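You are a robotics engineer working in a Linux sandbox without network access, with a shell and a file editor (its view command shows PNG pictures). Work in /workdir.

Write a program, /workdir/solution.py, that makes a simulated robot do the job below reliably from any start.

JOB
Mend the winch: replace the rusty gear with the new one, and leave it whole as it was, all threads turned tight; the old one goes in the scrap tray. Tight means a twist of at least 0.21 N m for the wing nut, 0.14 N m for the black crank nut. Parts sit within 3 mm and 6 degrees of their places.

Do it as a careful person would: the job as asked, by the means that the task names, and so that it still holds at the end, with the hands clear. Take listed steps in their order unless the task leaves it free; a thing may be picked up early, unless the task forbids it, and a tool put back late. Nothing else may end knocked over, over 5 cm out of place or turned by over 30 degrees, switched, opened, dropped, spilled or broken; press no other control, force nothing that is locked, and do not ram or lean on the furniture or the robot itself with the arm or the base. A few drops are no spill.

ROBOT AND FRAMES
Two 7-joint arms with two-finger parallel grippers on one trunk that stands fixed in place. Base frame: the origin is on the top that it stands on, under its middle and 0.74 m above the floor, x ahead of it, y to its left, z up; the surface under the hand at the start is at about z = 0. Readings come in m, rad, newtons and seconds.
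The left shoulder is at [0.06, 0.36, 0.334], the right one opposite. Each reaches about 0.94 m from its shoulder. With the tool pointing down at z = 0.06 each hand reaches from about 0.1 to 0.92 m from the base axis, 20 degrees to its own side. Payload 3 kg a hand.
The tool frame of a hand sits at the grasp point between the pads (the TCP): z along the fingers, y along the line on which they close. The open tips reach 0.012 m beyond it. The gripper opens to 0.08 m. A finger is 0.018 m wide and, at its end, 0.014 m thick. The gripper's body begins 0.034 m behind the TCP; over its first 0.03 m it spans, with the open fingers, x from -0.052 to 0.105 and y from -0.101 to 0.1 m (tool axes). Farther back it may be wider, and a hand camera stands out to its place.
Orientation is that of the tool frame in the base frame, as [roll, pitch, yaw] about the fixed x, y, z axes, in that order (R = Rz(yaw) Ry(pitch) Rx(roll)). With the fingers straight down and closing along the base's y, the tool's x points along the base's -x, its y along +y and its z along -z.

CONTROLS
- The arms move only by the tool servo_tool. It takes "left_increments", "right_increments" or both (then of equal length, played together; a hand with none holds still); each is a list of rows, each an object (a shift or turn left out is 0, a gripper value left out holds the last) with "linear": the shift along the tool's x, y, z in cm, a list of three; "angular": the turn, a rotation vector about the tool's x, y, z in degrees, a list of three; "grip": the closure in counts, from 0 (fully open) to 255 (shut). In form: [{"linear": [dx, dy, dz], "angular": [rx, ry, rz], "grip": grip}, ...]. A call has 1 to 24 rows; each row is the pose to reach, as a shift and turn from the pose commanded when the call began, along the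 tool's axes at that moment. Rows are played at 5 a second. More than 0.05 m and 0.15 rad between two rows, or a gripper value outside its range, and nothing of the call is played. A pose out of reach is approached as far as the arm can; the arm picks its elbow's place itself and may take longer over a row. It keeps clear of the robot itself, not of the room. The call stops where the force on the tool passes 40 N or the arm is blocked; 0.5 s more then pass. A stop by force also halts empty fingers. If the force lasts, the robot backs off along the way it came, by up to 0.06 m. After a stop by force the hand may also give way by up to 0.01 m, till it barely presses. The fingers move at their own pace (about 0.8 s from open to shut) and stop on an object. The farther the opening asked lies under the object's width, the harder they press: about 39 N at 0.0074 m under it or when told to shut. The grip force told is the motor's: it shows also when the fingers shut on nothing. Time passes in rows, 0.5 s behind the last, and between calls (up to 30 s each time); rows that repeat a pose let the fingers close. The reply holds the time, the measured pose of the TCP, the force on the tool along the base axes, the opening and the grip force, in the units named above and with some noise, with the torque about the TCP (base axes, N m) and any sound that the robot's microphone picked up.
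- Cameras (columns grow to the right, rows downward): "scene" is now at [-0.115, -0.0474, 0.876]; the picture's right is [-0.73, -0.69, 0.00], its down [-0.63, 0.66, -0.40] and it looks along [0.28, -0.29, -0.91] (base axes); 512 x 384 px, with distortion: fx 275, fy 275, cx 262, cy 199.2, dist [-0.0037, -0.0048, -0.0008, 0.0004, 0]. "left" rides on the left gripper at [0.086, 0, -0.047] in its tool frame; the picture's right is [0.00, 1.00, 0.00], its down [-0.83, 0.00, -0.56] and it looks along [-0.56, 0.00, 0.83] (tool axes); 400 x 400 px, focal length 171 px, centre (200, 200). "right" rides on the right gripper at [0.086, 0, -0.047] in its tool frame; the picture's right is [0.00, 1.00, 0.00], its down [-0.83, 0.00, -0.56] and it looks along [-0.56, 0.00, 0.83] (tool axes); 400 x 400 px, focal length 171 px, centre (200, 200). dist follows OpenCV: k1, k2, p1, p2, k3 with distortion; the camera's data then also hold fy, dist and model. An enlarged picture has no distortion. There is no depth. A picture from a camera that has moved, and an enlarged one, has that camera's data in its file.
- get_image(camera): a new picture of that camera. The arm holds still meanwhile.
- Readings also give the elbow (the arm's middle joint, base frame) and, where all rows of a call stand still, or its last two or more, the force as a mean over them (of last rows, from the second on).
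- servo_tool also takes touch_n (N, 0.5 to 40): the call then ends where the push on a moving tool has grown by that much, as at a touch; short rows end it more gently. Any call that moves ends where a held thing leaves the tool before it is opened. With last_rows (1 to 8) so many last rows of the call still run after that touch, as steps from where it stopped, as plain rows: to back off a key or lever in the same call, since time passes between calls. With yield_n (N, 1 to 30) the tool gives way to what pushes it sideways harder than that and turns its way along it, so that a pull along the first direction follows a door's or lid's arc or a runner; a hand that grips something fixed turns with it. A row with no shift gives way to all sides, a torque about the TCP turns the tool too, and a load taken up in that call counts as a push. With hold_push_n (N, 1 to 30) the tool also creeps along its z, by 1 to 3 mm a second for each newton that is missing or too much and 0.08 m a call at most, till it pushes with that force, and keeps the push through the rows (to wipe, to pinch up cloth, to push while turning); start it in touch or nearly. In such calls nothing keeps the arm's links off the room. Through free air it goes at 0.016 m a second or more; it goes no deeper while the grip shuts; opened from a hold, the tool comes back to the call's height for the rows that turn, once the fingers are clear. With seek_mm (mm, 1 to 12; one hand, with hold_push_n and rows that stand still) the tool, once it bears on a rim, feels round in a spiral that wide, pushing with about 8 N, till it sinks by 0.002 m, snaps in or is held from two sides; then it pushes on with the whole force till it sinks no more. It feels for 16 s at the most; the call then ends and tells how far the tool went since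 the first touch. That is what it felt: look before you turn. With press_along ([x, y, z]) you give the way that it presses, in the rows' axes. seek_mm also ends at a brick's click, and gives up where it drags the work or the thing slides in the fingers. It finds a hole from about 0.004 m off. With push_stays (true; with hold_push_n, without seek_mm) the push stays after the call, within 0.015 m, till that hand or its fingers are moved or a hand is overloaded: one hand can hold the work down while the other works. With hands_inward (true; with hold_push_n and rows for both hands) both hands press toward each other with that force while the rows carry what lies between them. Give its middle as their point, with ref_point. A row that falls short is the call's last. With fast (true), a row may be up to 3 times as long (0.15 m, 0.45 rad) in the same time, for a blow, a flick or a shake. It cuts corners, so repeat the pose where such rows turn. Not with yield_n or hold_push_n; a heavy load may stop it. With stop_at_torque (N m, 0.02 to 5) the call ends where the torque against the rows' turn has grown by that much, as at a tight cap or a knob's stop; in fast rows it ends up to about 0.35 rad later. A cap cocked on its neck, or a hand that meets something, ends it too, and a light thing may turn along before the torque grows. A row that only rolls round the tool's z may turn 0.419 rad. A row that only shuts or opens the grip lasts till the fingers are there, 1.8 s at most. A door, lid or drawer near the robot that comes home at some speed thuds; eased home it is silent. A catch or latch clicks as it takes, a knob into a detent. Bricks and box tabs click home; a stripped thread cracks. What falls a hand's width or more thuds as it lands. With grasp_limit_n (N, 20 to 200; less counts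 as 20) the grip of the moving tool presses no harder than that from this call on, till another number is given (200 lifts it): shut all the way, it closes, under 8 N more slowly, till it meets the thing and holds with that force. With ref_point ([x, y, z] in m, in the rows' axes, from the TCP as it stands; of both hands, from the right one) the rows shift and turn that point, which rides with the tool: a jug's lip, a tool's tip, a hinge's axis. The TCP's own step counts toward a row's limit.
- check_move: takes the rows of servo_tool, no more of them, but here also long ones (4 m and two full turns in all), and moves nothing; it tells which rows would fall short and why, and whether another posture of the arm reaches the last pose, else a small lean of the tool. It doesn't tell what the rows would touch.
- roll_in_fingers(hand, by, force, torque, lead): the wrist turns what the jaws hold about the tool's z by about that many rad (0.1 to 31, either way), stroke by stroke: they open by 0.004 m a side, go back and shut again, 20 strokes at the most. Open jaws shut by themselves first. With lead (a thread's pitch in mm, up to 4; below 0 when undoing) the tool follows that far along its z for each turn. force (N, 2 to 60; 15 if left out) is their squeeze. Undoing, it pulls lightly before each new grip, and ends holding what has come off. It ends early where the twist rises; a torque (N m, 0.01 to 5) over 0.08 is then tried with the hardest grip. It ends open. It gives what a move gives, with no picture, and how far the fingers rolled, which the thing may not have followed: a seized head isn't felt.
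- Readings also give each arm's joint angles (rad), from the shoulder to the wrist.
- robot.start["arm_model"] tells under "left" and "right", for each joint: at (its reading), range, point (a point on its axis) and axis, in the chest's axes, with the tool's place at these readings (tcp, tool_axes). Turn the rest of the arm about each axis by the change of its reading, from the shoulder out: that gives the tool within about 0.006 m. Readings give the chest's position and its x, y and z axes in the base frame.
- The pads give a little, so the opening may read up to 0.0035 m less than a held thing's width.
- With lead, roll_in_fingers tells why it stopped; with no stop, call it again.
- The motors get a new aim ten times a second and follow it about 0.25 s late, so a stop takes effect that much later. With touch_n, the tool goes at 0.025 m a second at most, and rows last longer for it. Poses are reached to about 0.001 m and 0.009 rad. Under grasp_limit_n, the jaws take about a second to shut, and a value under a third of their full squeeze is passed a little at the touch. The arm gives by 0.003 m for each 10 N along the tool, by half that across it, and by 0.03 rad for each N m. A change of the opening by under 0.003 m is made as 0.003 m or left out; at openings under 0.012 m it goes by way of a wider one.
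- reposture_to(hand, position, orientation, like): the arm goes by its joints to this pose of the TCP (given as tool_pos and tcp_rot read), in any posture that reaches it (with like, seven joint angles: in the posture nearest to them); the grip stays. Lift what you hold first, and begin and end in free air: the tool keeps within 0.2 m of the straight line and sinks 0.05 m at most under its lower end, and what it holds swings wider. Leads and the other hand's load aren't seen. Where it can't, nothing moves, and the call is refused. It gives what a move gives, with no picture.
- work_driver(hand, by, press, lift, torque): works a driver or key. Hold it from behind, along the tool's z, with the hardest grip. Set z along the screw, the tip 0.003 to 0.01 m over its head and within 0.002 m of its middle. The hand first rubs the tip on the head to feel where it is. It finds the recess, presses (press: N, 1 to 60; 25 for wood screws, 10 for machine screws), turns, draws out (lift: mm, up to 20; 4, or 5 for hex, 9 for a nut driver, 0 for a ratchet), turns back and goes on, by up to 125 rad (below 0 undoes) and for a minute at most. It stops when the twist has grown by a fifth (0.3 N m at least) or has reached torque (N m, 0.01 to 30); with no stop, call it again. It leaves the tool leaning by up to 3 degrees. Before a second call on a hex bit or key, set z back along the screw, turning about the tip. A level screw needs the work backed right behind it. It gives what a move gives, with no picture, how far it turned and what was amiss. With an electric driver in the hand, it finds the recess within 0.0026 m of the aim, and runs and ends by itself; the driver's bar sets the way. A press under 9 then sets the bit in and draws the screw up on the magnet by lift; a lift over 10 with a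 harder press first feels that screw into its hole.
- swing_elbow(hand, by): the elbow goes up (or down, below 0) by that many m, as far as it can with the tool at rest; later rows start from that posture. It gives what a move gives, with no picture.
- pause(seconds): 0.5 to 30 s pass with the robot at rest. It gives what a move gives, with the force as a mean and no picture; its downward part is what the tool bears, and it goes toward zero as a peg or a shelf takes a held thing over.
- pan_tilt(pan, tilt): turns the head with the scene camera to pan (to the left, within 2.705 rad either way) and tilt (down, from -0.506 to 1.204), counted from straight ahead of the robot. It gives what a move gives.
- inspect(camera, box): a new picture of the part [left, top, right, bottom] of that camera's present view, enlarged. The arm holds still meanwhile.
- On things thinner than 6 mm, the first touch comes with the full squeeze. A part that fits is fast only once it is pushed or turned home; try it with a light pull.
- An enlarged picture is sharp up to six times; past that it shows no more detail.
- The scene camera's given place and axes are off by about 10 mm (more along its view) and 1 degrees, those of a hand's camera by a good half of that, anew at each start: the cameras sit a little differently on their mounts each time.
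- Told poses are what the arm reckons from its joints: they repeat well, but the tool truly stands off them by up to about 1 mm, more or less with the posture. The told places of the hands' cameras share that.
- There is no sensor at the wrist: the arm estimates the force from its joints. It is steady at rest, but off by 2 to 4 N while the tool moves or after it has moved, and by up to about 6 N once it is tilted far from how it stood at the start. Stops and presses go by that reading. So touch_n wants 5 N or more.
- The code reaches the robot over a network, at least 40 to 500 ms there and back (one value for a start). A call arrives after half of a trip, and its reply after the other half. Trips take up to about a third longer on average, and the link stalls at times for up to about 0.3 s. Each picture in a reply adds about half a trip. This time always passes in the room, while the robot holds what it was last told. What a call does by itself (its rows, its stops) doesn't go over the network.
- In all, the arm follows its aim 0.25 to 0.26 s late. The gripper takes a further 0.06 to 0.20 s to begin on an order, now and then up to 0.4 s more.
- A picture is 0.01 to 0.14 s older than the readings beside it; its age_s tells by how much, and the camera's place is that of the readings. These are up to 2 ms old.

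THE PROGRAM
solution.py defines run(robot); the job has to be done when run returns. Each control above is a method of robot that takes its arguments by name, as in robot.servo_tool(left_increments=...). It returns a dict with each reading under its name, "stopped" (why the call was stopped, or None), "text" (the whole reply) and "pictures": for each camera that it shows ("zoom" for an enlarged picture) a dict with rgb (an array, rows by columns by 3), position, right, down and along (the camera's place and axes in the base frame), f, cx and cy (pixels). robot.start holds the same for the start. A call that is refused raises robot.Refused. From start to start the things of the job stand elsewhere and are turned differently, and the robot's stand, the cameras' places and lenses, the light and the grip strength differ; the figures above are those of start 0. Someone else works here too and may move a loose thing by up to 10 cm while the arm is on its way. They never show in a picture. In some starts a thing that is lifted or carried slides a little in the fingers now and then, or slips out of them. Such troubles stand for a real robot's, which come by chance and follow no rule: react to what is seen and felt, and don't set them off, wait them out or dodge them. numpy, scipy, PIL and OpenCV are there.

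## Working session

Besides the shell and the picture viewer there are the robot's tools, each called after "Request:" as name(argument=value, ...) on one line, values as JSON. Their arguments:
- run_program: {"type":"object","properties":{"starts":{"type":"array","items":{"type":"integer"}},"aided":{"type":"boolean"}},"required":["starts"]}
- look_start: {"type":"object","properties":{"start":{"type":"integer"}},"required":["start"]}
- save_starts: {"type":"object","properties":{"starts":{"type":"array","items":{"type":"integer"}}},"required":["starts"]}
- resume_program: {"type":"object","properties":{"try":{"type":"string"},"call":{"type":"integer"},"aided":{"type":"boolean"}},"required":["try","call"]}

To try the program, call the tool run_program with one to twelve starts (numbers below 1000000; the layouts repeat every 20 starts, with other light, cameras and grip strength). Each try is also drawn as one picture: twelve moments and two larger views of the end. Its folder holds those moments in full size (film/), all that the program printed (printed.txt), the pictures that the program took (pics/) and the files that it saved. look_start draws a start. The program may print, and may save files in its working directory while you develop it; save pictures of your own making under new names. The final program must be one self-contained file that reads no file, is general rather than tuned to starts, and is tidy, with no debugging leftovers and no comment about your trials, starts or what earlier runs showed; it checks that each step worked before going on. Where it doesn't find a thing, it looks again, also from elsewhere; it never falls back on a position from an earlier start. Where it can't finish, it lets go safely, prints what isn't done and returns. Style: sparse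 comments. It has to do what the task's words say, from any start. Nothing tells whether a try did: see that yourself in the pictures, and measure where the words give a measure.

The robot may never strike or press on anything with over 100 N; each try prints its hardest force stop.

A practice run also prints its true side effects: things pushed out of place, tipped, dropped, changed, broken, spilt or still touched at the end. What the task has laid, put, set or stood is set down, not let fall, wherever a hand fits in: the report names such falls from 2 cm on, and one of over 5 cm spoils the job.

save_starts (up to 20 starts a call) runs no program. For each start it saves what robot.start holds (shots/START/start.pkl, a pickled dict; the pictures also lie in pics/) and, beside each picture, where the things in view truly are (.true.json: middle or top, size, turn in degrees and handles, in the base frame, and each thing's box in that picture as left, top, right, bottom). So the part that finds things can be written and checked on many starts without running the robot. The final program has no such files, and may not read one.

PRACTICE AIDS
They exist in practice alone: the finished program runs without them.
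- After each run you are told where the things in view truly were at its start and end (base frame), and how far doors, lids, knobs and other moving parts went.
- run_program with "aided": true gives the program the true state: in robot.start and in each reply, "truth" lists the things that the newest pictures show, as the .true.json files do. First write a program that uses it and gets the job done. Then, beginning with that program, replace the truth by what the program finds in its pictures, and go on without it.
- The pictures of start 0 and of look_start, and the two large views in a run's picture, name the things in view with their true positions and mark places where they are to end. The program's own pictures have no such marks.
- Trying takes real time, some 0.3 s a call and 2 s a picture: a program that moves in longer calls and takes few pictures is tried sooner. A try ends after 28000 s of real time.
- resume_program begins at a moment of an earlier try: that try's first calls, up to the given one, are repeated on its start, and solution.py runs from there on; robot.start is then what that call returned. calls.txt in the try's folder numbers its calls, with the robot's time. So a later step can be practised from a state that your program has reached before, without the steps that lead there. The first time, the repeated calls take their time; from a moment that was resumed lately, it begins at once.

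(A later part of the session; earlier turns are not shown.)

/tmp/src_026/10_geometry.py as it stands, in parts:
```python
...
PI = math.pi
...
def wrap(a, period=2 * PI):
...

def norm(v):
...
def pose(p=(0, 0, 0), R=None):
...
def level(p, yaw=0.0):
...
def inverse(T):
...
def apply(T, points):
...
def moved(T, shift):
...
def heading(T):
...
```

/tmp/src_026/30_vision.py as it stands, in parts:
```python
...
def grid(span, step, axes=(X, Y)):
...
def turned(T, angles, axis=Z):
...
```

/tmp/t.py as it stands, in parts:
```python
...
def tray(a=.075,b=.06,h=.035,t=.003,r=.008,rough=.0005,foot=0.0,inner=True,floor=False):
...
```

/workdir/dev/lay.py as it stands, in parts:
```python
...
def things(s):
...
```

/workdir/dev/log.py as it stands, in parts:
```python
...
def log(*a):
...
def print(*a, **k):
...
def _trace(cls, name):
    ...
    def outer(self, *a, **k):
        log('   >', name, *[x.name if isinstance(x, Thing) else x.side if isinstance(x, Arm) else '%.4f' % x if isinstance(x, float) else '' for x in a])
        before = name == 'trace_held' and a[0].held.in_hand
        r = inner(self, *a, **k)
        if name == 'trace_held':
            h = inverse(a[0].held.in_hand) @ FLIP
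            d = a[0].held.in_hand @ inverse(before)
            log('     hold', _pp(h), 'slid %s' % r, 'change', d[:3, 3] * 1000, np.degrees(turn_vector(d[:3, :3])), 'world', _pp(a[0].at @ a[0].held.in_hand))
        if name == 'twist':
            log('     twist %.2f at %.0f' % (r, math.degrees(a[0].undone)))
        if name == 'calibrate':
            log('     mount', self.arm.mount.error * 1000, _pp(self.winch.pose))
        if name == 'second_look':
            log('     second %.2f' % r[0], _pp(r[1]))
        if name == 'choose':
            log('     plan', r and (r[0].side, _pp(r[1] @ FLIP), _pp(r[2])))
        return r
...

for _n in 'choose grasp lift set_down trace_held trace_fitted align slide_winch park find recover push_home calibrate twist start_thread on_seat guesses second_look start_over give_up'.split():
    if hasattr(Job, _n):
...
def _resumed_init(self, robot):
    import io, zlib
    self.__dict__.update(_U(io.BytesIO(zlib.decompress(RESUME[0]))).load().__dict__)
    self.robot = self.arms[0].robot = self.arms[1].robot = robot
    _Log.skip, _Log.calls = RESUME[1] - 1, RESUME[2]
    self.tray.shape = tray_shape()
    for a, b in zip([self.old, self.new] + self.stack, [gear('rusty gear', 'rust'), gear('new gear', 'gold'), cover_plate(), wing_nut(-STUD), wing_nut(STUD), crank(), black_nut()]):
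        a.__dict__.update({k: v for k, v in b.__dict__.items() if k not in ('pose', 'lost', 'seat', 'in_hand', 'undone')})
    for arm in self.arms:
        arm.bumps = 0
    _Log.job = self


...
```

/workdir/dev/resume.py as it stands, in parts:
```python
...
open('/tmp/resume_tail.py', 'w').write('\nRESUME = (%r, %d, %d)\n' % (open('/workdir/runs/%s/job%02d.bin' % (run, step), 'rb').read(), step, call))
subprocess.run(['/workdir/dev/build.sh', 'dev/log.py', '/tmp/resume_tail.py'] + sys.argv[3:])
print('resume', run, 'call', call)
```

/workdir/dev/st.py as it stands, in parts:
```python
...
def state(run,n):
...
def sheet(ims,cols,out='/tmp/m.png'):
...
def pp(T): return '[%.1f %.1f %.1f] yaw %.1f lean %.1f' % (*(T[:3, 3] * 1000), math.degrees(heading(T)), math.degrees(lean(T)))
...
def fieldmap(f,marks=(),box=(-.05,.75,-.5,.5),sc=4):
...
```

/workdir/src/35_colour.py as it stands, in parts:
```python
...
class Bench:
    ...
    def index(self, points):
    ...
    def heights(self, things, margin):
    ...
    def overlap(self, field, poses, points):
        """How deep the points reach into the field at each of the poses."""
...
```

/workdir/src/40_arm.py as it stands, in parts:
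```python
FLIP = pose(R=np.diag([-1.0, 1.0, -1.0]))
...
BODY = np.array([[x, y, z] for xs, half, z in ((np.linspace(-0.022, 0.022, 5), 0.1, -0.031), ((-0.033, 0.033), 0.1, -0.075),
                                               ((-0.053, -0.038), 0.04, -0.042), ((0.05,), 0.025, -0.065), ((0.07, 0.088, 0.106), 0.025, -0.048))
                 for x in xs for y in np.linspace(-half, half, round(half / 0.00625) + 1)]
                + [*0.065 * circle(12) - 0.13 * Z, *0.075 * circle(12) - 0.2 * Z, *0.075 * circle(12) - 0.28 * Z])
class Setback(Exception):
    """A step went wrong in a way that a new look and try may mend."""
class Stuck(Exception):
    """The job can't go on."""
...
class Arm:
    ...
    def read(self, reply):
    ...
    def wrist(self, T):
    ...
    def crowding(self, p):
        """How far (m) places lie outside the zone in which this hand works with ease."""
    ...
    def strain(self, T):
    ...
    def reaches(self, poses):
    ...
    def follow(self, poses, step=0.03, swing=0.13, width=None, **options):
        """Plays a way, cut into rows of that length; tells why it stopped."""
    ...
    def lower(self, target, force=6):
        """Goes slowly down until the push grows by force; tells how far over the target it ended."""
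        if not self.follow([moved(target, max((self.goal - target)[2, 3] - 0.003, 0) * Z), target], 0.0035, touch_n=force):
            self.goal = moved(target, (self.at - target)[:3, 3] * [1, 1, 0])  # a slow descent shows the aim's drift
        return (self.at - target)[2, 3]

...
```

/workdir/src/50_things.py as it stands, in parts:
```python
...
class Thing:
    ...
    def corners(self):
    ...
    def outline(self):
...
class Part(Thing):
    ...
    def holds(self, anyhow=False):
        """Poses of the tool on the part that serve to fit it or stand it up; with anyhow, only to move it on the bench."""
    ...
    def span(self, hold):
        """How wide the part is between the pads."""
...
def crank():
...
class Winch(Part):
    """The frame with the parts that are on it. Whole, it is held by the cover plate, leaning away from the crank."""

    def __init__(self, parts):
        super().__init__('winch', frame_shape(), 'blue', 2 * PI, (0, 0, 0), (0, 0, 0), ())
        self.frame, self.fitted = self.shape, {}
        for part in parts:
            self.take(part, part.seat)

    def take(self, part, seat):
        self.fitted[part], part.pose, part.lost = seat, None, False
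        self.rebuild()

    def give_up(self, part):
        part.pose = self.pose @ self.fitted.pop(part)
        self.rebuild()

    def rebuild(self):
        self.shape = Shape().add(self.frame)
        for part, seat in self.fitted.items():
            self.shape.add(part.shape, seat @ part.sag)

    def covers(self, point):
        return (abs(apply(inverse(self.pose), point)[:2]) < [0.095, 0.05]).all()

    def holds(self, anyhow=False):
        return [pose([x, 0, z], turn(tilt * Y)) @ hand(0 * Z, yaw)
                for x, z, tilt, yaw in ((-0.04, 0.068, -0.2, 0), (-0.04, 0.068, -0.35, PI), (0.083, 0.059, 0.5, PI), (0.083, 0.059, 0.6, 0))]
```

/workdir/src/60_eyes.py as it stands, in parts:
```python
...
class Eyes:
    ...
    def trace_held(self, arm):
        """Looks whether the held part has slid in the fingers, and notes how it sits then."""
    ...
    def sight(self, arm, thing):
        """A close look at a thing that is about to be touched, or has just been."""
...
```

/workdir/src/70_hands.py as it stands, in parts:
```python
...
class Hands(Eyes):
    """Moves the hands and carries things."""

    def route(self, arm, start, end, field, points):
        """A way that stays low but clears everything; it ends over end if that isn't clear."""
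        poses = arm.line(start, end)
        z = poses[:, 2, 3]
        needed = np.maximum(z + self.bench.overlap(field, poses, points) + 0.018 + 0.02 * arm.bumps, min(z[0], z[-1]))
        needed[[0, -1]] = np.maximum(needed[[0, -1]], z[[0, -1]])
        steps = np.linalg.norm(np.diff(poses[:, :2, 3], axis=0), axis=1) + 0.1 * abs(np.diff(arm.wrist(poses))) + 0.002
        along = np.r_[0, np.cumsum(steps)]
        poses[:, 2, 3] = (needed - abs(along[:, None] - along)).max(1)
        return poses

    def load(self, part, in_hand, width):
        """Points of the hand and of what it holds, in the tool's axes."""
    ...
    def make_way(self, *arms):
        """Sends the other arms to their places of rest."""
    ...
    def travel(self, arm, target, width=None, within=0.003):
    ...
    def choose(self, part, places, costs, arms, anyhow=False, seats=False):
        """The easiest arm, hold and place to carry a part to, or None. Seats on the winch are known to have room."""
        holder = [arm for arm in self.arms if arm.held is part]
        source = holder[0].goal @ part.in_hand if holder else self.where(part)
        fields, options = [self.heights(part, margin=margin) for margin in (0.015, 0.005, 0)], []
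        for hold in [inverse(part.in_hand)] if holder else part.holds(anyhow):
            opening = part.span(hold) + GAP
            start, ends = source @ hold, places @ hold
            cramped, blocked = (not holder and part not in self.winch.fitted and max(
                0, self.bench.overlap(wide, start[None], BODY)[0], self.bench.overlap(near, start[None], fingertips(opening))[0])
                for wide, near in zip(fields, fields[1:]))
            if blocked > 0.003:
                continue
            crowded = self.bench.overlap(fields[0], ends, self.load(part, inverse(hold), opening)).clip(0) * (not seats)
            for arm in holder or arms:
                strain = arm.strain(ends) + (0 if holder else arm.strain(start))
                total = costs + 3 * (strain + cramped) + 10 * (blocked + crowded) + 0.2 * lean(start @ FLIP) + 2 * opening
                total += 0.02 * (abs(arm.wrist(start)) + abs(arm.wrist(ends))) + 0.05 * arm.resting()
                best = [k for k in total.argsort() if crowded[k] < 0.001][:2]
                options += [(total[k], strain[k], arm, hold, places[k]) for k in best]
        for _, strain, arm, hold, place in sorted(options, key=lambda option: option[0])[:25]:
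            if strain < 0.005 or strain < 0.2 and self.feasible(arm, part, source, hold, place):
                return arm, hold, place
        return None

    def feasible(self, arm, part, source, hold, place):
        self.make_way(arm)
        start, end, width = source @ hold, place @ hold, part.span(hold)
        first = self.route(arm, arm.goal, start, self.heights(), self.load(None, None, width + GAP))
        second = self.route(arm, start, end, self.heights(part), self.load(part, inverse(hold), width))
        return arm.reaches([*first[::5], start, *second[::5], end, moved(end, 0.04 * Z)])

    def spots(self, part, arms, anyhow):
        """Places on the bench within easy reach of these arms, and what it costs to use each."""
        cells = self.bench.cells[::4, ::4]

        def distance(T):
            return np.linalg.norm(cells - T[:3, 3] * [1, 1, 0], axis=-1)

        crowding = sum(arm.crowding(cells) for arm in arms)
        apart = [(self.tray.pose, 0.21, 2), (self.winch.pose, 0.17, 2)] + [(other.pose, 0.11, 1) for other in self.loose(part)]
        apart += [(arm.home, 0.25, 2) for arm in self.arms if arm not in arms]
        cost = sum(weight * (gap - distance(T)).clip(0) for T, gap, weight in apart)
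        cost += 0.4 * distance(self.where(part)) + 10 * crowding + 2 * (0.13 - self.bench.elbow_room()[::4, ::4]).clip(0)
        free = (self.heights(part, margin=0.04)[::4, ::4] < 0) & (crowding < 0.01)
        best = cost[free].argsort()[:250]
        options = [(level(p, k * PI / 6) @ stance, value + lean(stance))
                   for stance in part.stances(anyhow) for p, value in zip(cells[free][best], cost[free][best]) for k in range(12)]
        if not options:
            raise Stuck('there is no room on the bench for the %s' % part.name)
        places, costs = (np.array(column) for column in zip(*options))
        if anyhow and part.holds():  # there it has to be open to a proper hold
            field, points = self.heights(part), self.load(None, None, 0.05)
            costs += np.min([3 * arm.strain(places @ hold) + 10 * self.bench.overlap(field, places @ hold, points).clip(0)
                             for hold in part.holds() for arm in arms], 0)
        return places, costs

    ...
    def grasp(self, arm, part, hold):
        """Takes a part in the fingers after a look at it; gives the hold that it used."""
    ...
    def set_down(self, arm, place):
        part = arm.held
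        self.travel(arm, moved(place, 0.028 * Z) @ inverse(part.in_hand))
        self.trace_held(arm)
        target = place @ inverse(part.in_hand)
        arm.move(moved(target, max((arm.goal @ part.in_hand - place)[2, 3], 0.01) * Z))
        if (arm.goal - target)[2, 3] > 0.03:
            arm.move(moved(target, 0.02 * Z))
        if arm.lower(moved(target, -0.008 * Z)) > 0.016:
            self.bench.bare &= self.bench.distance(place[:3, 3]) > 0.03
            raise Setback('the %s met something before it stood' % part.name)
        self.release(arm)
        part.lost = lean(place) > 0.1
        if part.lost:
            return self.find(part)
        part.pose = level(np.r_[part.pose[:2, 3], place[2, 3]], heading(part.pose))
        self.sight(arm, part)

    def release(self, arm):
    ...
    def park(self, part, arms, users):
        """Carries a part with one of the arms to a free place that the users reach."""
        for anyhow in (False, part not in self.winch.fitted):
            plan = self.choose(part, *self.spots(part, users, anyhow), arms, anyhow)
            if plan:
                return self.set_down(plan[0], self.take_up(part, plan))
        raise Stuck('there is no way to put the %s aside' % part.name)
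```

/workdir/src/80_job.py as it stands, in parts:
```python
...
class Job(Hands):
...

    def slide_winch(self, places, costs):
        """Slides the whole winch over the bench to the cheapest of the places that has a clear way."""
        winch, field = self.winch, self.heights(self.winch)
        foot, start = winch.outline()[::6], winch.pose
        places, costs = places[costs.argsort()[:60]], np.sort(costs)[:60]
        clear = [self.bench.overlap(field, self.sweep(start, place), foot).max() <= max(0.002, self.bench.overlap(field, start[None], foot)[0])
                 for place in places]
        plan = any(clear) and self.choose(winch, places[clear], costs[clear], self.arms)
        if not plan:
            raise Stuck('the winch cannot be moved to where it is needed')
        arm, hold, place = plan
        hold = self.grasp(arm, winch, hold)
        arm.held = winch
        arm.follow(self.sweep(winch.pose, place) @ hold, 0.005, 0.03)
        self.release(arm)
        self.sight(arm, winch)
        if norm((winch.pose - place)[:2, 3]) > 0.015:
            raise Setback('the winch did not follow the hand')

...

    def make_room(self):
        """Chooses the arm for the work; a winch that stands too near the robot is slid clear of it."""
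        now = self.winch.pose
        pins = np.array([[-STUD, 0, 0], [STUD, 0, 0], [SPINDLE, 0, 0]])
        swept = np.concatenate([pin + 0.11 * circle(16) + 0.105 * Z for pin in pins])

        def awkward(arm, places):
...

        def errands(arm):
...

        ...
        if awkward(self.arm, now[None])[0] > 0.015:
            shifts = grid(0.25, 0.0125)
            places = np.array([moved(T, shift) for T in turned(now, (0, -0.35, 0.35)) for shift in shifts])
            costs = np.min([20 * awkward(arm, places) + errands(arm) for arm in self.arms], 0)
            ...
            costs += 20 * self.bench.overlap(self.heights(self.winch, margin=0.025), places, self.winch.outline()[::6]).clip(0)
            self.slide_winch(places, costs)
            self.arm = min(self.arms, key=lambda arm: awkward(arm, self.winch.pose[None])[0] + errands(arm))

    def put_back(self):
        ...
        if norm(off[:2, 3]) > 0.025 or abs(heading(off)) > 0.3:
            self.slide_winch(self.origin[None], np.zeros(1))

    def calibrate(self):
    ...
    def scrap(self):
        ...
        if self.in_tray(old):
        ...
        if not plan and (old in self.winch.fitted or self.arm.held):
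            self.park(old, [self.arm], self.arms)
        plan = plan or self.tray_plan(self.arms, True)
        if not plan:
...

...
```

```bash
cd /workdir && cat > /tmp/ed.py <<'EOF'
def sub(p, old, new, count=1):
    s=open(p).read()
    assert s.count(old)>=1, (p, old)
    open(p,'w').write(s.replace(old,new,count))
def between(p, a, b, new):
    s=open(p).read(); i=s.index(a); j=s.index(b,i)
    open(p,'w').write(s[:i]+new+s[j:])
EOF
python3 - <<'EOF'
exec(open('/tmp/ed.py').read())
p='src/40_arm.py'
sub(p,'''tells how far over the target it ended."""\n''','''tells how far over the target it ended."""\n        self.goal = moved(self.goal, (self.at - self.goal)[2, 3] * Z)\n''')

p='src/50_things.py'
sub(p,'''leaning away from the crank."""\n''','''leaning away from the crank."""\n    AXLE = -0.09 * X  # led by its other end, it turns about this point\n''')
s=open(p).read().rstrip('\n')+'''

    def bends(self, places, hold):
        """The turns before and after the straight way to each place. Held at its end, it only runs lengthwise."""
        steps = inverse(self.pose) @ places
        shifts = steps[:, :3, :3] @ self.AXLE + steps[:, :3, 3] - self.AXLE
        first = wrap(np.arctan2(shifts[:, 1], shifts[:, 0]), PI) * (np.linalg.norm(shifts, axis=1) > 0.01) * (hold[0, 3] > 0)
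        return first, np.arctan2(steps[:, 1, 0], steps[:, 0, 0]) - first

    def effort(self, places, hold):
        return abs(np.array(self.bends(places, hold))).sum(0) * (0.1 if hold[0, 3] > 0 else 1)

    def sweep(self, place, hold):
        (first,), (second,) = self.bends(place[None], hold)
        a, b = apply(self.pose, self.AXLE), apply(place, self.AXLE)
        ticks = np.linspace(0, 3, 25)
        shares, angles = np.interp(ticks, range(4), [0, 0, 1, 1]), np.interp(ticks, range(4), [0, first, first, first + second])
        return np.array([level(a + share * (b - a), heading(self.pose) + angle) @ pose(-self.AXLE) for share, angle in zip(shares, angles)])
'''
open(p,'w').write(s)

p='src/70_hands.py'
sub(p,"            if strain < 0.005 or strain < 0.2 and self.feasible(arm, part, source, hold, place):\n                return arm, hold, place\n",
"""            onward = self.route(arm, source @ hold, place @ hold, fields[0], self.load(part, inverse(hold), part.span(hold)))
            if self.feasible(arm, strain, [*onward[::5], place @ hold, moved(place @ hold, 0.04 * Z)], source @ hold):
                return arm, hold, place
""")
between(p,"    def feasible(","    def spots(",'''    def feasible(self, arm, strain, onward, start):
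        """Tells whether the arm gets to start and along the onward way; near the edge of its reach the robot is asked."""
        if 0.005 < strain < 0.2:
            self.make_way(arm)
            return arm.reaches([*self.route(arm, arm.goal, start, self.heights(), self.load(None, None, 0.05))[::5], start, *onward])
        return strain < 0.2

''')
sub(p,"    def spots(self, part, arms, anyhow):\n        \"\"\"Places on the bench within easy reach of these arms, and what it costs to use each.\"\"\"",
      "    def spots(self, part, arms, carriers, anyhow):\n        \"\"\"Places on the bench within easy reach of these arms, and what it costs to use each.\"\"\"")
sub(p,"        apart += [(arm.home, 0.25, 2) for arm in self.arms if arm not in arms]\n",
      "        apart += [(arm.home, 0.25, 8) for arm in self.arms if {*arms, *carriers} - {arm}] + [(T, 0.08, 8) for T in self.shunned]\n")
sub(p,"self.spots(part, users, anyhow)","self.spots(part, users, arms, anyhow)")
between(p,"        part = arm.held\n        self.travel(arm, moved(place, 0.028","        self.trace_held(arm)\n","""        part = arm.held
        self.shunned.append(place)
        self.travel(arm, moved(place, 0.028 * Z) @ inverse(part.in_hand))
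""")
sub(p,"            self.bench.bare &= self.bench.distance(place[:3, 3]) > 0.03\n","")
sub(p,"            raise Setback('the %s met something before it stood' % part.name)\n","            raise Setback('the %s met something before it stood' % part.name)\n        self.shunned.pop()\n")
sub(p,'''    """Moves the hands and carries things."""\n''','''    """Moves the hands and carries things."""

    def __init__(self, robot):
        super().__init__(robot)
        self.shunned = []  # places where setting something down went wrong
''')

p='src/80_job.py'
between(p,"    def slide_winch(","    def make_room(",'''    def plan_slide(self, places, costs):
        """The easiest arm, hold and place to slide the winch to."""
        winch, field, options = self.winch, self.heights(self.winch, margin=0.01), []
        for hold, arm in itertools.product(winch.holds(), self.arms):
            start, ends = winch.pose @ hold, places @ hold
            total = costs + winch.effort(places, hold) + 3 * (arm.strain(start) + arm.strain(ends)) + 0.02 * abs(arm.wrist(start))
            total += 20 * self.bench.overlap(field, ends, BODY).clip(0)
            options += [(total[k], arm, hold, places[k]) for k in total.argsort()[:20]]
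        for _, arm, hold, place in sorted(options, key=lambda option: option[0]):
            way = winch.sweep(place, hold)
            depths = self.bench.overlap(field, way, winch.outline()[::6])
            clear = depths.max() <= max(0.002, *depths[[0, -1]]) and self.bench.overlap(field, way @ hold, BODY).max() < 0
            if clear and self.feasible(arm, arm.strain(way @ hold).max(), way[2::2] @ hold, way[0] @ hold):
                return arm, hold, place
        raise Stuck('the winch cannot be moved to where it is needed')

    def slide_winch(self, places, costs):
        winch = self.winch
        arm, hold, place = self.plan_slide(places, costs)
        hold = self.grasp(arm, winch, hold)
        arm.held = winch
        arm.follow(winch.sweep(place, hold) @ hold, 0.005, 0.03)
        self.release(arm)
        self.sight(arm, winch)
        if norm((winch.pose - place)[:2, 3]) > 0.015 or abs(heading(inverse(place) @ winch.pose)) > 0.15:
            raise Setback('the winch did not follow the hand')

''')
between(p,"            shifts = grid(0.25, 0.0125)\n","            self.slide_winch(places, costs)\n","""            places = np.array([moved(T, shift) for T in turned(now, np.linspace(-1.2, 1.2, 13)) for shift in grid(0.25, 0.0125)])
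            places = places[np.min([arm.crowding(places[:, :3, 3]) for arm in self.arms], 0) < 0.01]
            costs = np.min([20 * awkward(arm, places) + errands(arm) for arm in self.arms], 0) + np.linalg.norm((places - now)[:, :3, 3], axis=1)
            costs += 20 * self.bench.overlap(self.heights(self.winch, margin=0.025), places, self.winch.outline()[::6]).clip(0)
""")
sub(p,"            self.slide_winch(self.origin[None], np.zeros(1))\n","""            misses = grid(0.01, 0.005, (X, Y, 10 * Z))
            self.slide_winch(np.array([self.origin @ level([x, y, 0], yaw) for x, y, yaw in misses]), abs(misses) @ [3, 3, 0.3])
""")
sub(p,"            self.park(old, [self.arm], self.arms)\n","            self.park(old, [self.arm], {self.arm, min(self.arms, key=lambda arm: arm.crowding(tray.pose[:3, 3]))})\n")
s=open('dev/log.py').read().replace("        arm.bumps = 0\n","        arm.bumps = 0\n    self.shunned = []\n").replace("if name == 'choose':","if name in ('choose', 'plan_slide'):").replace("'choose grasp","'choose plan_slide grasp")
open('dev/log.py','w').write(s)
EOF
cat > /tmp/f6.py <<'EOF'
import sys,time; sys.path.insert(0,'/workdir/dev')
from st import *
ims=[]
for run in sys.argv[1:]:
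    job=state(run,2); w=job.winch; job.shunned=[]; job.origin=w.pose
    for a in job.arms: a.bumps=0
    marks=[]
    job.feasible=lambda arm,strain,*a: (print('    strain %.3f'%strain) if strain>.005 else None) or strain<0.03
    def slide(places,costs):
        arm,hold,place=job.plan_slide(places,costs)
        print('  ',arm.side,pp(hold@FLIP),'->',pp(place),'bends',np.degrees(np.ravel(w.bends(place[None],hold))).round(),len(places))
        marks.extend((w.sweep(place,hold)@hold)[:,:3,3])
        w.pose=place
    job.slide_winch=slide
    print(run,pp(w.pose)); t=time.time()
    job.make_room(); t=time.time()-t
    im=fieldmap(job.heights(margin=0),marks,box=(-.05,.6,-.6,.6),sc=2)
    cv2.putText(im,run+' '+job.arm.side,(5,15),0,0.5,(255,255,255))
    if marks:
        ims.append(im); print('   %.1fs'%t, job.arm.side)
        w.pose=w.pose@level([.004,-.006,0],.04)
        job.put_back()
sheet(ims,3)
EOF
python3 /tmp/f6.py 034_start158 034_start153 034_start154 034_start157 034_start144 034_start141 031_start139 031_start131 030_start120 030_start126 026_start112 030_start135 031_start123
```

```text
034_start158 [120.4 -144.3 0.0] yaw -10.4 lean 0.0
    strain 0.011
   right [83.0 0.0 59.0] yaw 180.0 lean 28.6 -> [270.4 43.2 0.0] yaw 35.4 lean 0.0 bends [46. -0.] 6006
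   0.8s rightTraceback (most recent call last):
  File "/tmp/f6.py", line 22, in <module>
    job.put_back()
    ~~~~~~~~~~~~^^
  File "/workdir/src/80_job.py", line 64, in put_back
    self.slide_winch(np.array([self.origin @ level([x, y, 0], yaw) for x, y, yaw in misses]), abs(misses) @ [3, 3, 0.3])
    ~~~~~~~~~~~~~~~~^^^^^^^^^^^^^^^^^^^^^^^^^^^^^^^^^^^^^^^^^^^^^^^^^^^^^^^^^^^^^^^^^^^^^^^^^^^^^^^^^^^^^^^^^^^^^^^^^^^^
  File "/tmp/f6.py", line 10, in slide
    arm,hold,place=job.plan_slide(places,costs)
                   ~~~~~~~~~~~~~~^^^^^^^^^^^^^^
  File "/workdir/src/80_job.py", line 25, in plan_slide
    raise Stuck('the winch cannot be moved to where it is needed')
st.Stuck: the winch cannot be moved to where it is needed
```

View /tmp/m.png

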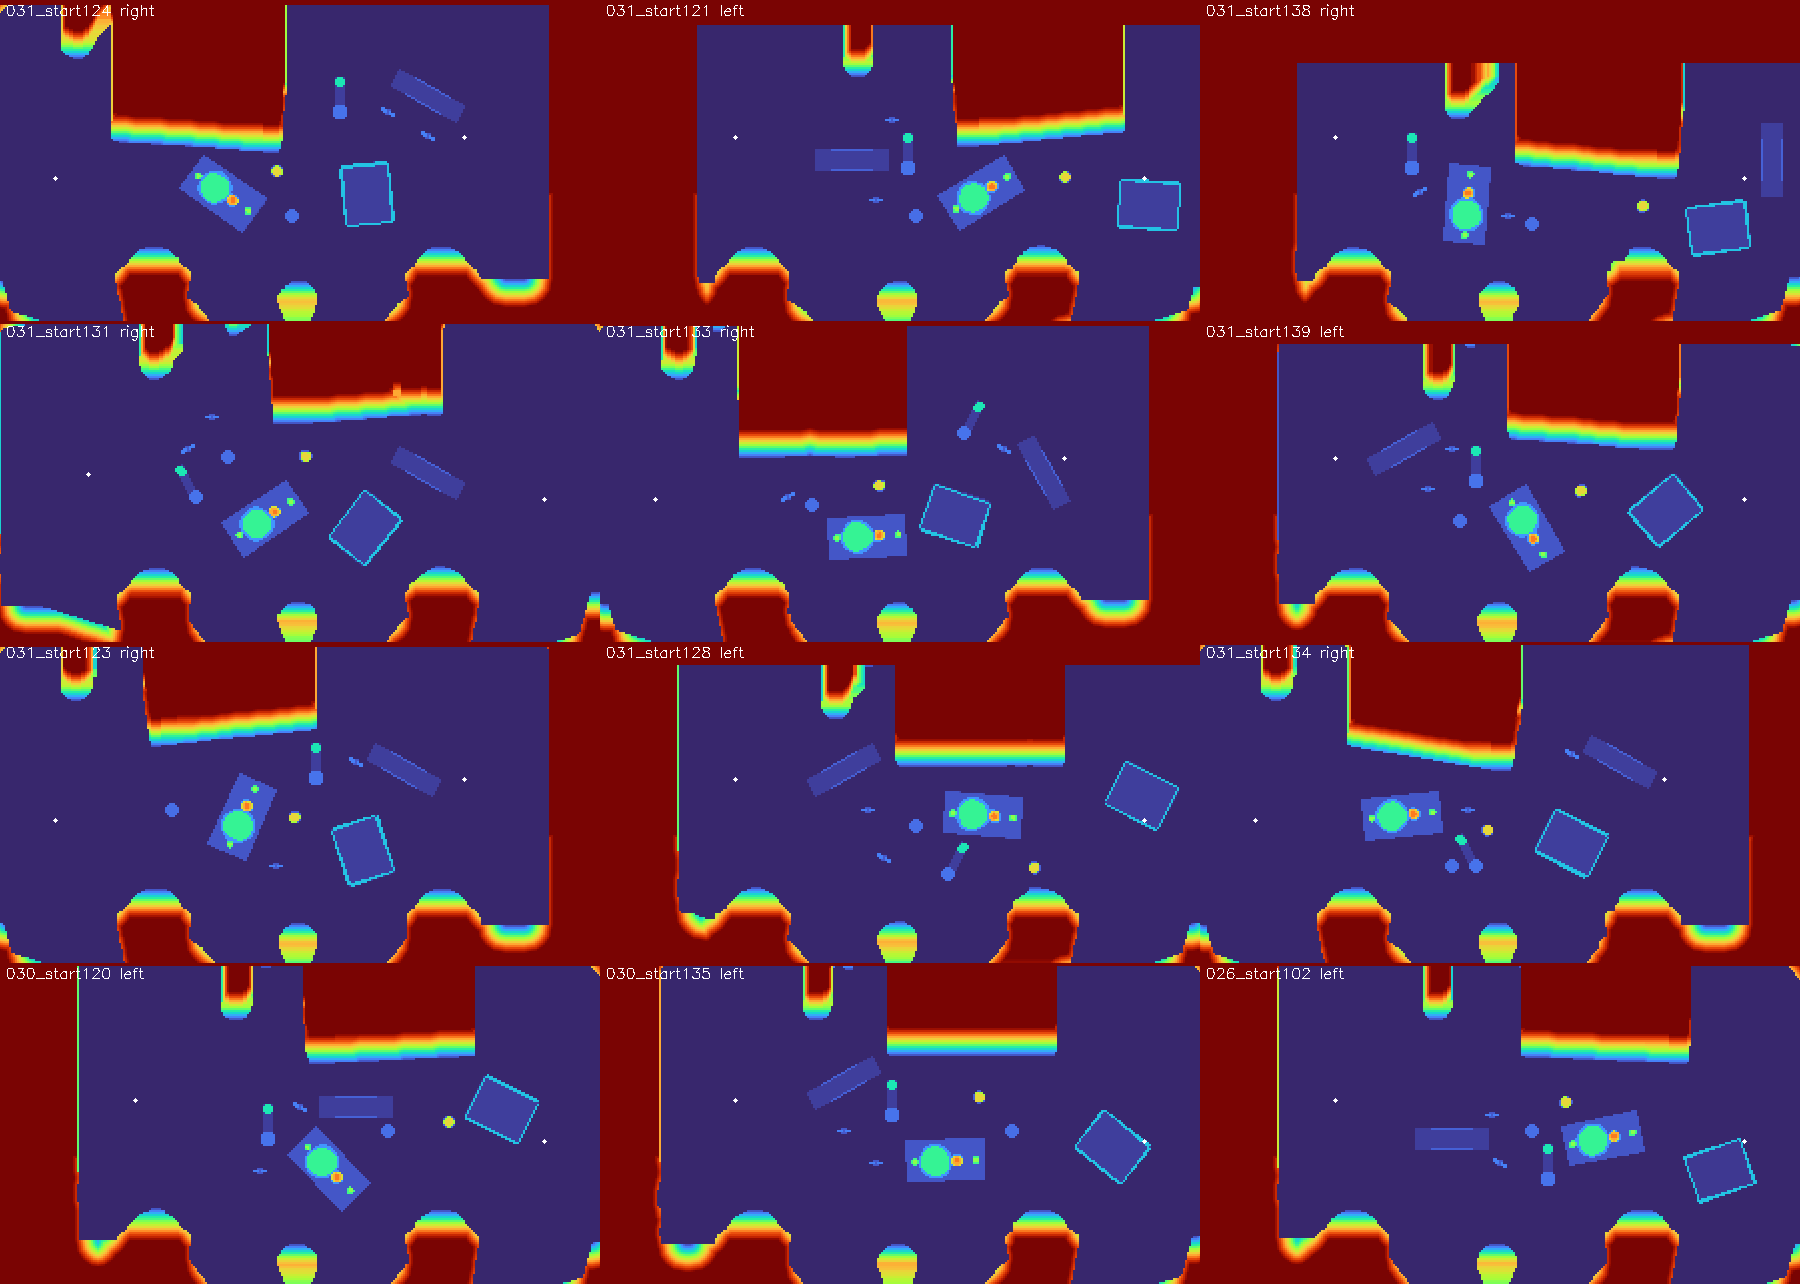

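```bash
cd /workdir && cat > /tmp/f7.py <<'EOF'
import sys,time; sys.path.insert(0,'/workdir/dev')
from st import *
job=state('034_start158',2); w=job.winch; o=w.pose
P=level([.2704,.0432,0],math.radians(35.4))
hold=w.holds()[2]
for m in (.025,.01,0):
  field=job.heights(w,margin=m)
  for a,b in ((o,P),(P@level([.004,-.006,0],.04),o)):
    w.pose=a; way=w.sweep(b,hold)
    print(m,np.degrees(np.ravel(w.bends(b[None],hold))).round(),'foot',(job.bench.overlap(field,way,w.outline()[::6])*1000).round()[::2],'body',(job.bench.overlap(field,way@hold,BODY)*1000).round()[::2])
w.pose=P
im=fieldmap(job.heights(margin=0),np.concatenate([apply(T@hold,BODY[-36:]) for T in way[::8]]+[apply(T,w.shape.corners()[:8]) for T in way]),box=(-.1,.6,-.5,.4),sc=5)
sheet([im],1)
EOF
python3 /tmp/f7.py
```

```text
0.025 [46. -0.] foot [-7. -7. -7. -7. -7. -7. -7. -7. -7. -7. -7. -7. -7.] body [ -1.  -1. -11. -51. -51. -51. -10.  24. -11. -11. -11. -11. -11.]
0.025 [ -5. -44.] foot [-7. -7. -7. -7. -7. -7. -7. -7. -7. -7. -7. -7. -7.] body [-11.   7.   7.  15.  53.  74.  16. -51. -51. -51. -11.  -1.  -1.]
0.01 [46. -0.] foot [-7. -7. -7. -7. -7. -7. -7. -7. -7. -7. -7. -7. -7.] body [-31. -31. -51. -51. -51. -51. -44. -32. -51. -51. -51. -51. -51.]
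0.01 [ -5. -44.] foot [-7. -7. -7. -7. -7. -7. -7. -7. -7. -7. -7. -7. -7.] body [-51. -31. -21. -11. -11.  24. -10. -51. -51. -51. -51. -31. -31.]
0 [46. -0.] foot [-7. -7. -7. -7. -7. -7. -7. -7. -7. -7. -7. -7. -7.] body [-51. -51. -51. -51. -51. -51. -51. -51. -51. -51. -51. -51. -51.]
0 [ -5. -44.] foot [-7. -7. -7. -7. -7. -7. -7. -7. -7. -7. -7. -7. -7.] body [-51. -51. -51. -31. -31.  -7. -30. -51. -51. -51. -51. -51. -51.]
```

View /tmp/m.png

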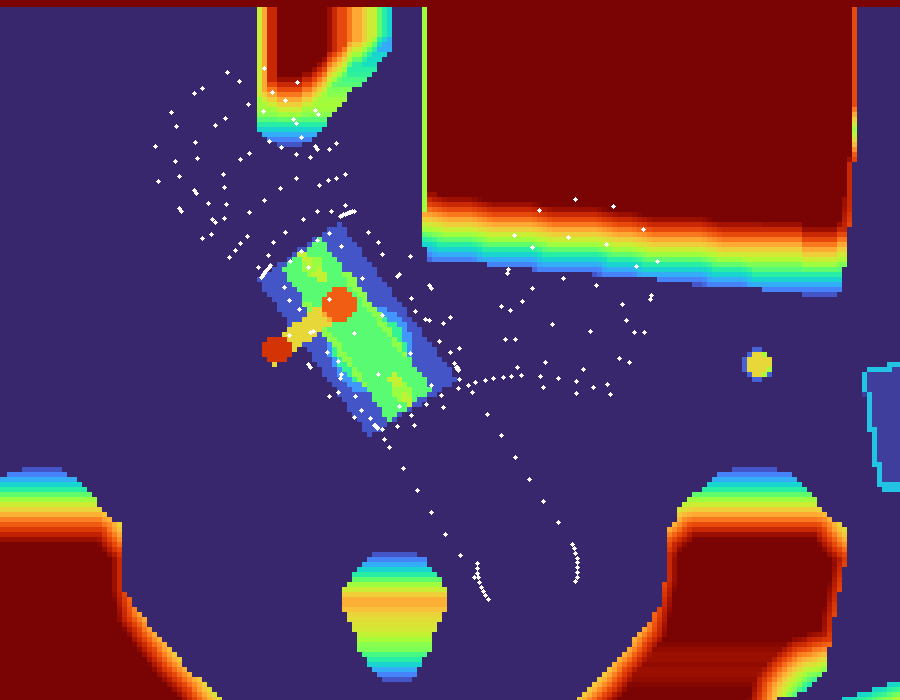

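```bash
cd /workdir && python3 - <<'EOF'
exec(open('/tmp/ed.py').read())
p='src/80_job.py'
between(p,"    def plan_slide(","    def slide_winch(",'''    def plan_slide(self, places, costs):
        """The easiest arm, hold and place to slide the winch to."""
        winch, overlap, foot, options = self.winch, self.bench.overlap, self.winch.outline()[::6], []
        near, wide = self.heights(winch, margin=0), self.heights(winch, margin=0.035)
        for hold, arm in itertools.product(winch.holds(), self.arms):
            start, ends = winch.pose @ hold, places @ hold
            total = costs + winch.effort(places, hold) + 3 * (arm.strain(start) + arm.strain(ends)) + 0.02 * abs(arm.wrist(start))
            for k in (total + 3 * overlap(wide, ends, BODY).clip(0)).argsort()[:60]:
                way = winch.sweep(places[k], hold)
                if overlap(near, way, foot).max() < 0.002 and overlap(near, way @ hold, BODY).max() < 0:
                    tight = overlap(wide, way, foot).max().clip(0) + overlap(wide, way @ hold, BODY).max().clip(0)
                    options.append((total[k] + 3 * tight, arm, hold, way))
        for _, arm, hold, way in sorted(options, key=lambda option: option[0])[:80]:
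            if self.feasible(arm, arm.strain(way @ hold).max(), way[2::2] @ hold, way[0] @ hold):
                return arm, hold, way[-1]
        raise Stuck('the winch cannot be moved to where it is needed')

''')
EOF
python3 /tmp/f6.py 034_start158 031_start138 034_start153 034_start154 034_start157 034_start144 034_start141 031_start139 031_start131 030_start120 030_start126 026_start112 030_start135 031_start123
```

```text
034_start158 [120.4 -144.3 0.0] yaw -10.4 lean 0.0
   left [83.0 0.0 59.0] yaw 180.0 lean 28.6 -> [270.4 55.7 0.0] yaw 35.4 lean 0.0 bends [49. -3.] 6006
   1.5s right
   right [83.0 0.0 59.0] yaw 0.0 lean 34.4 -> [130.2 -146.1 0.0] yaw -10.4 lean 0.0 bends [  0. -48.] 125
031_start138 [118.3 -144.8 -0.0] yaw -10.4 lean 0.0
   left [83.0 0.0 59.0] yaw 180.0 lean 28.6 -> [268.3 67.7 0.0] yaw 46.9 lean 0.0 bends [47. 10.] 5928
   1.4s right
   right [83.0 0.0 59.0] yaw 0.0 lean 34.4 -> [121.4 -155.6 0.0] yaw -7.5 lean 0.0 bends [-12. -45.] 125
034_start153 [213.3 86.6 -0.0] yaw -80.1 lean 0.0
    strain 0.021
   right [83.0 0.0 59.0] yaw 180.0 lean 28.6 -> [213.3 74.1 -0.0] yaw -80.1 lean 0.0 bends [-10.  10.] 10764
   2.6s right
034_start154 [279.9 259.9 -0.0] yaw -96.4 lean 0.0
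    strain 0.057
    strain 0.057
    strain 0.057
    strain 0.057
    strain 0.057
    strain 0.057
    strain 0.057
    strain 0.057
    strain 0.057
   right [83.0 0.0 59.0] yaw 180.0 lean 28.6 -> [317.4 172.4 0.0] yaw -85.0 lean 0.0 bends [19. -8.] 11154
   2.2s right
   left [83.0 0.0 59.0] yaw 0.0 lean 34.4 -> [279.9 259.9 0.0] yaw -93.6 lean 0.0 bends [  2. -13.] 125
034_start157 [295.1 179.5 -0.0] yaw -71.7 lean 0.0
   left [83.0 0.0 59.0] yaw 0.0 lean 34.4 -> [307.6 142.0 -0.0] yaw -71.7 lean 0.0 bends [ 0. -0.] 12818
   2.3s right
   left [83.0 0.0 59.0] yaw 0.0 lean 34.4 -> [285.6 176.4 -0.0] yaw -71.7 lean 0.0 bends [-2. -1.] 125
034_start144 [261.7 213.7 -0.0] yaw -107.5 lean 0.0
    strain 0.028
   right [-40.0 0.0 68.0] yaw 180.0 lean 20.1 -> [224.2 76.2 -0.0] yaw -107.5 lean 0.0 bends [0. 0.] 10985
   2.0s right
    strain 0.025
   left [83.0 0.0 59.0] yaw 0.0 lean 34.4 -> [261.7 213.7 -0.0] yaw -107.5 lean 0.0 bends [-4.  2.] 125
034_start141 [260.8 -228.4 -0.0] yaw -56.9 lean 0.0
    strain 0.012
   left [-40.0 0.0 68.0] yaw 0.0 lean 11.5 -> [248.3 -153.4 -0.0] yaw -56.9 lean 0.0 bends [-0.  0.] 10764
   2.2s left
    strain 0.016
   left [-40.0 0.0 68.0] yaw 0.0 lean 11.5 -> [260.8 -228.4 -0.0] yaw -54.0 lean 0.0 bends [-0.  1.] 125
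031_start139 [204.7 -65.9 -0.0] yaw -148.3 lean 0.0
   left [-40.0 0.0 68.0] yaw 0.0 lean 11.5 -> [242.2 -65.9 -0.0] yaw -148.3 lean 0.0 bends [-0.  0.] 10556
   3.1s left
   left [-40.0 0.0 68.0] yaw 0.0 lean 11.5 -> [204.7 -65.9 -0.0] yaw -145.5 lean 0.0 bends [-0.  1.] 125
031_start131 [235.5 119.8 -0.0] yaw -56.7 lean 0.0
   right [83.0 0.0 59.0] yaw 180.0 lean 28.6 -> [260.5 69.8 -0.0] yaw -56.7 lean 0.0 bends [-7.  7.] 11297
   2.4s right
   right [83.0 0.0 59.0] yaw 180.0 lean 28.6 -> [227.2 114.3 -0.0] yaw -56.7 lean 0.0 bends [-8.  6.] 125
030_start120 [199.7 -169.3 -0.0] yaw -135.7 lean 0.0
   left [-40.0 0.0 68.0] yaw 0.0 lean 11.5 -> [274.7 -94.3 -0.0] yaw -135.7 lean 0.0 bends [ 0. -0.] 8918
   1.9s left
   left [-40.0 0.0 68.0] yaw 0.0 lean 11.5 -> [199.7 -169.3 -0.0] yaw -132.9 lean 0.0 bends [0. 1.] 125
030_start126 [211.9 -199.3 -0.0] yaw -114.6 lean 0.0
   left [-40.0 0.0 68.0] yaw 0.0 lean 11.5 -> [299.4 -124.3 -0.0] yaw -114.6 lean 0.0 bends [-0.  0.] 9035
   2.2s left
   left [-40.0 0.0 68.0] yaw 0.0 lean 11.5 -> [211.9 -199.3 -0.0] yaw -111.8 lean 0.0 bends [-0.  1.] 125
026_start112 [238.6 16.0 -0.0] yaw -75.3 lean 0.0
030_start135 [247.6 -123.9 0.0] yaw -86.9 lean 0.0
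   right [-40.0 0.0 68.0] yaw 180.0 lean 20.1 -> [260.1 -111.4 -0.0] yaw -86.9 lean 0.0 bends [-0.  0.] 11739
   2.7s left
031_start123 [293.0 163.5 -0.0] yaw -22.8 lean 0.0
   left [83.0 0.0 59.0] yaw 0.0 lean 34.4 -> [330.5 151.0 -0.0] yaw -22.8 lean 0.0 bends [ 4. -4.] 12987
   2.7s right
   left [83.0 0.0 59.0] yaw 0.0 lean 34.4 -> [291.1 158.9 -0.0] yaw -22.8 lean 0.0 bends [-4.  2.] 125
```

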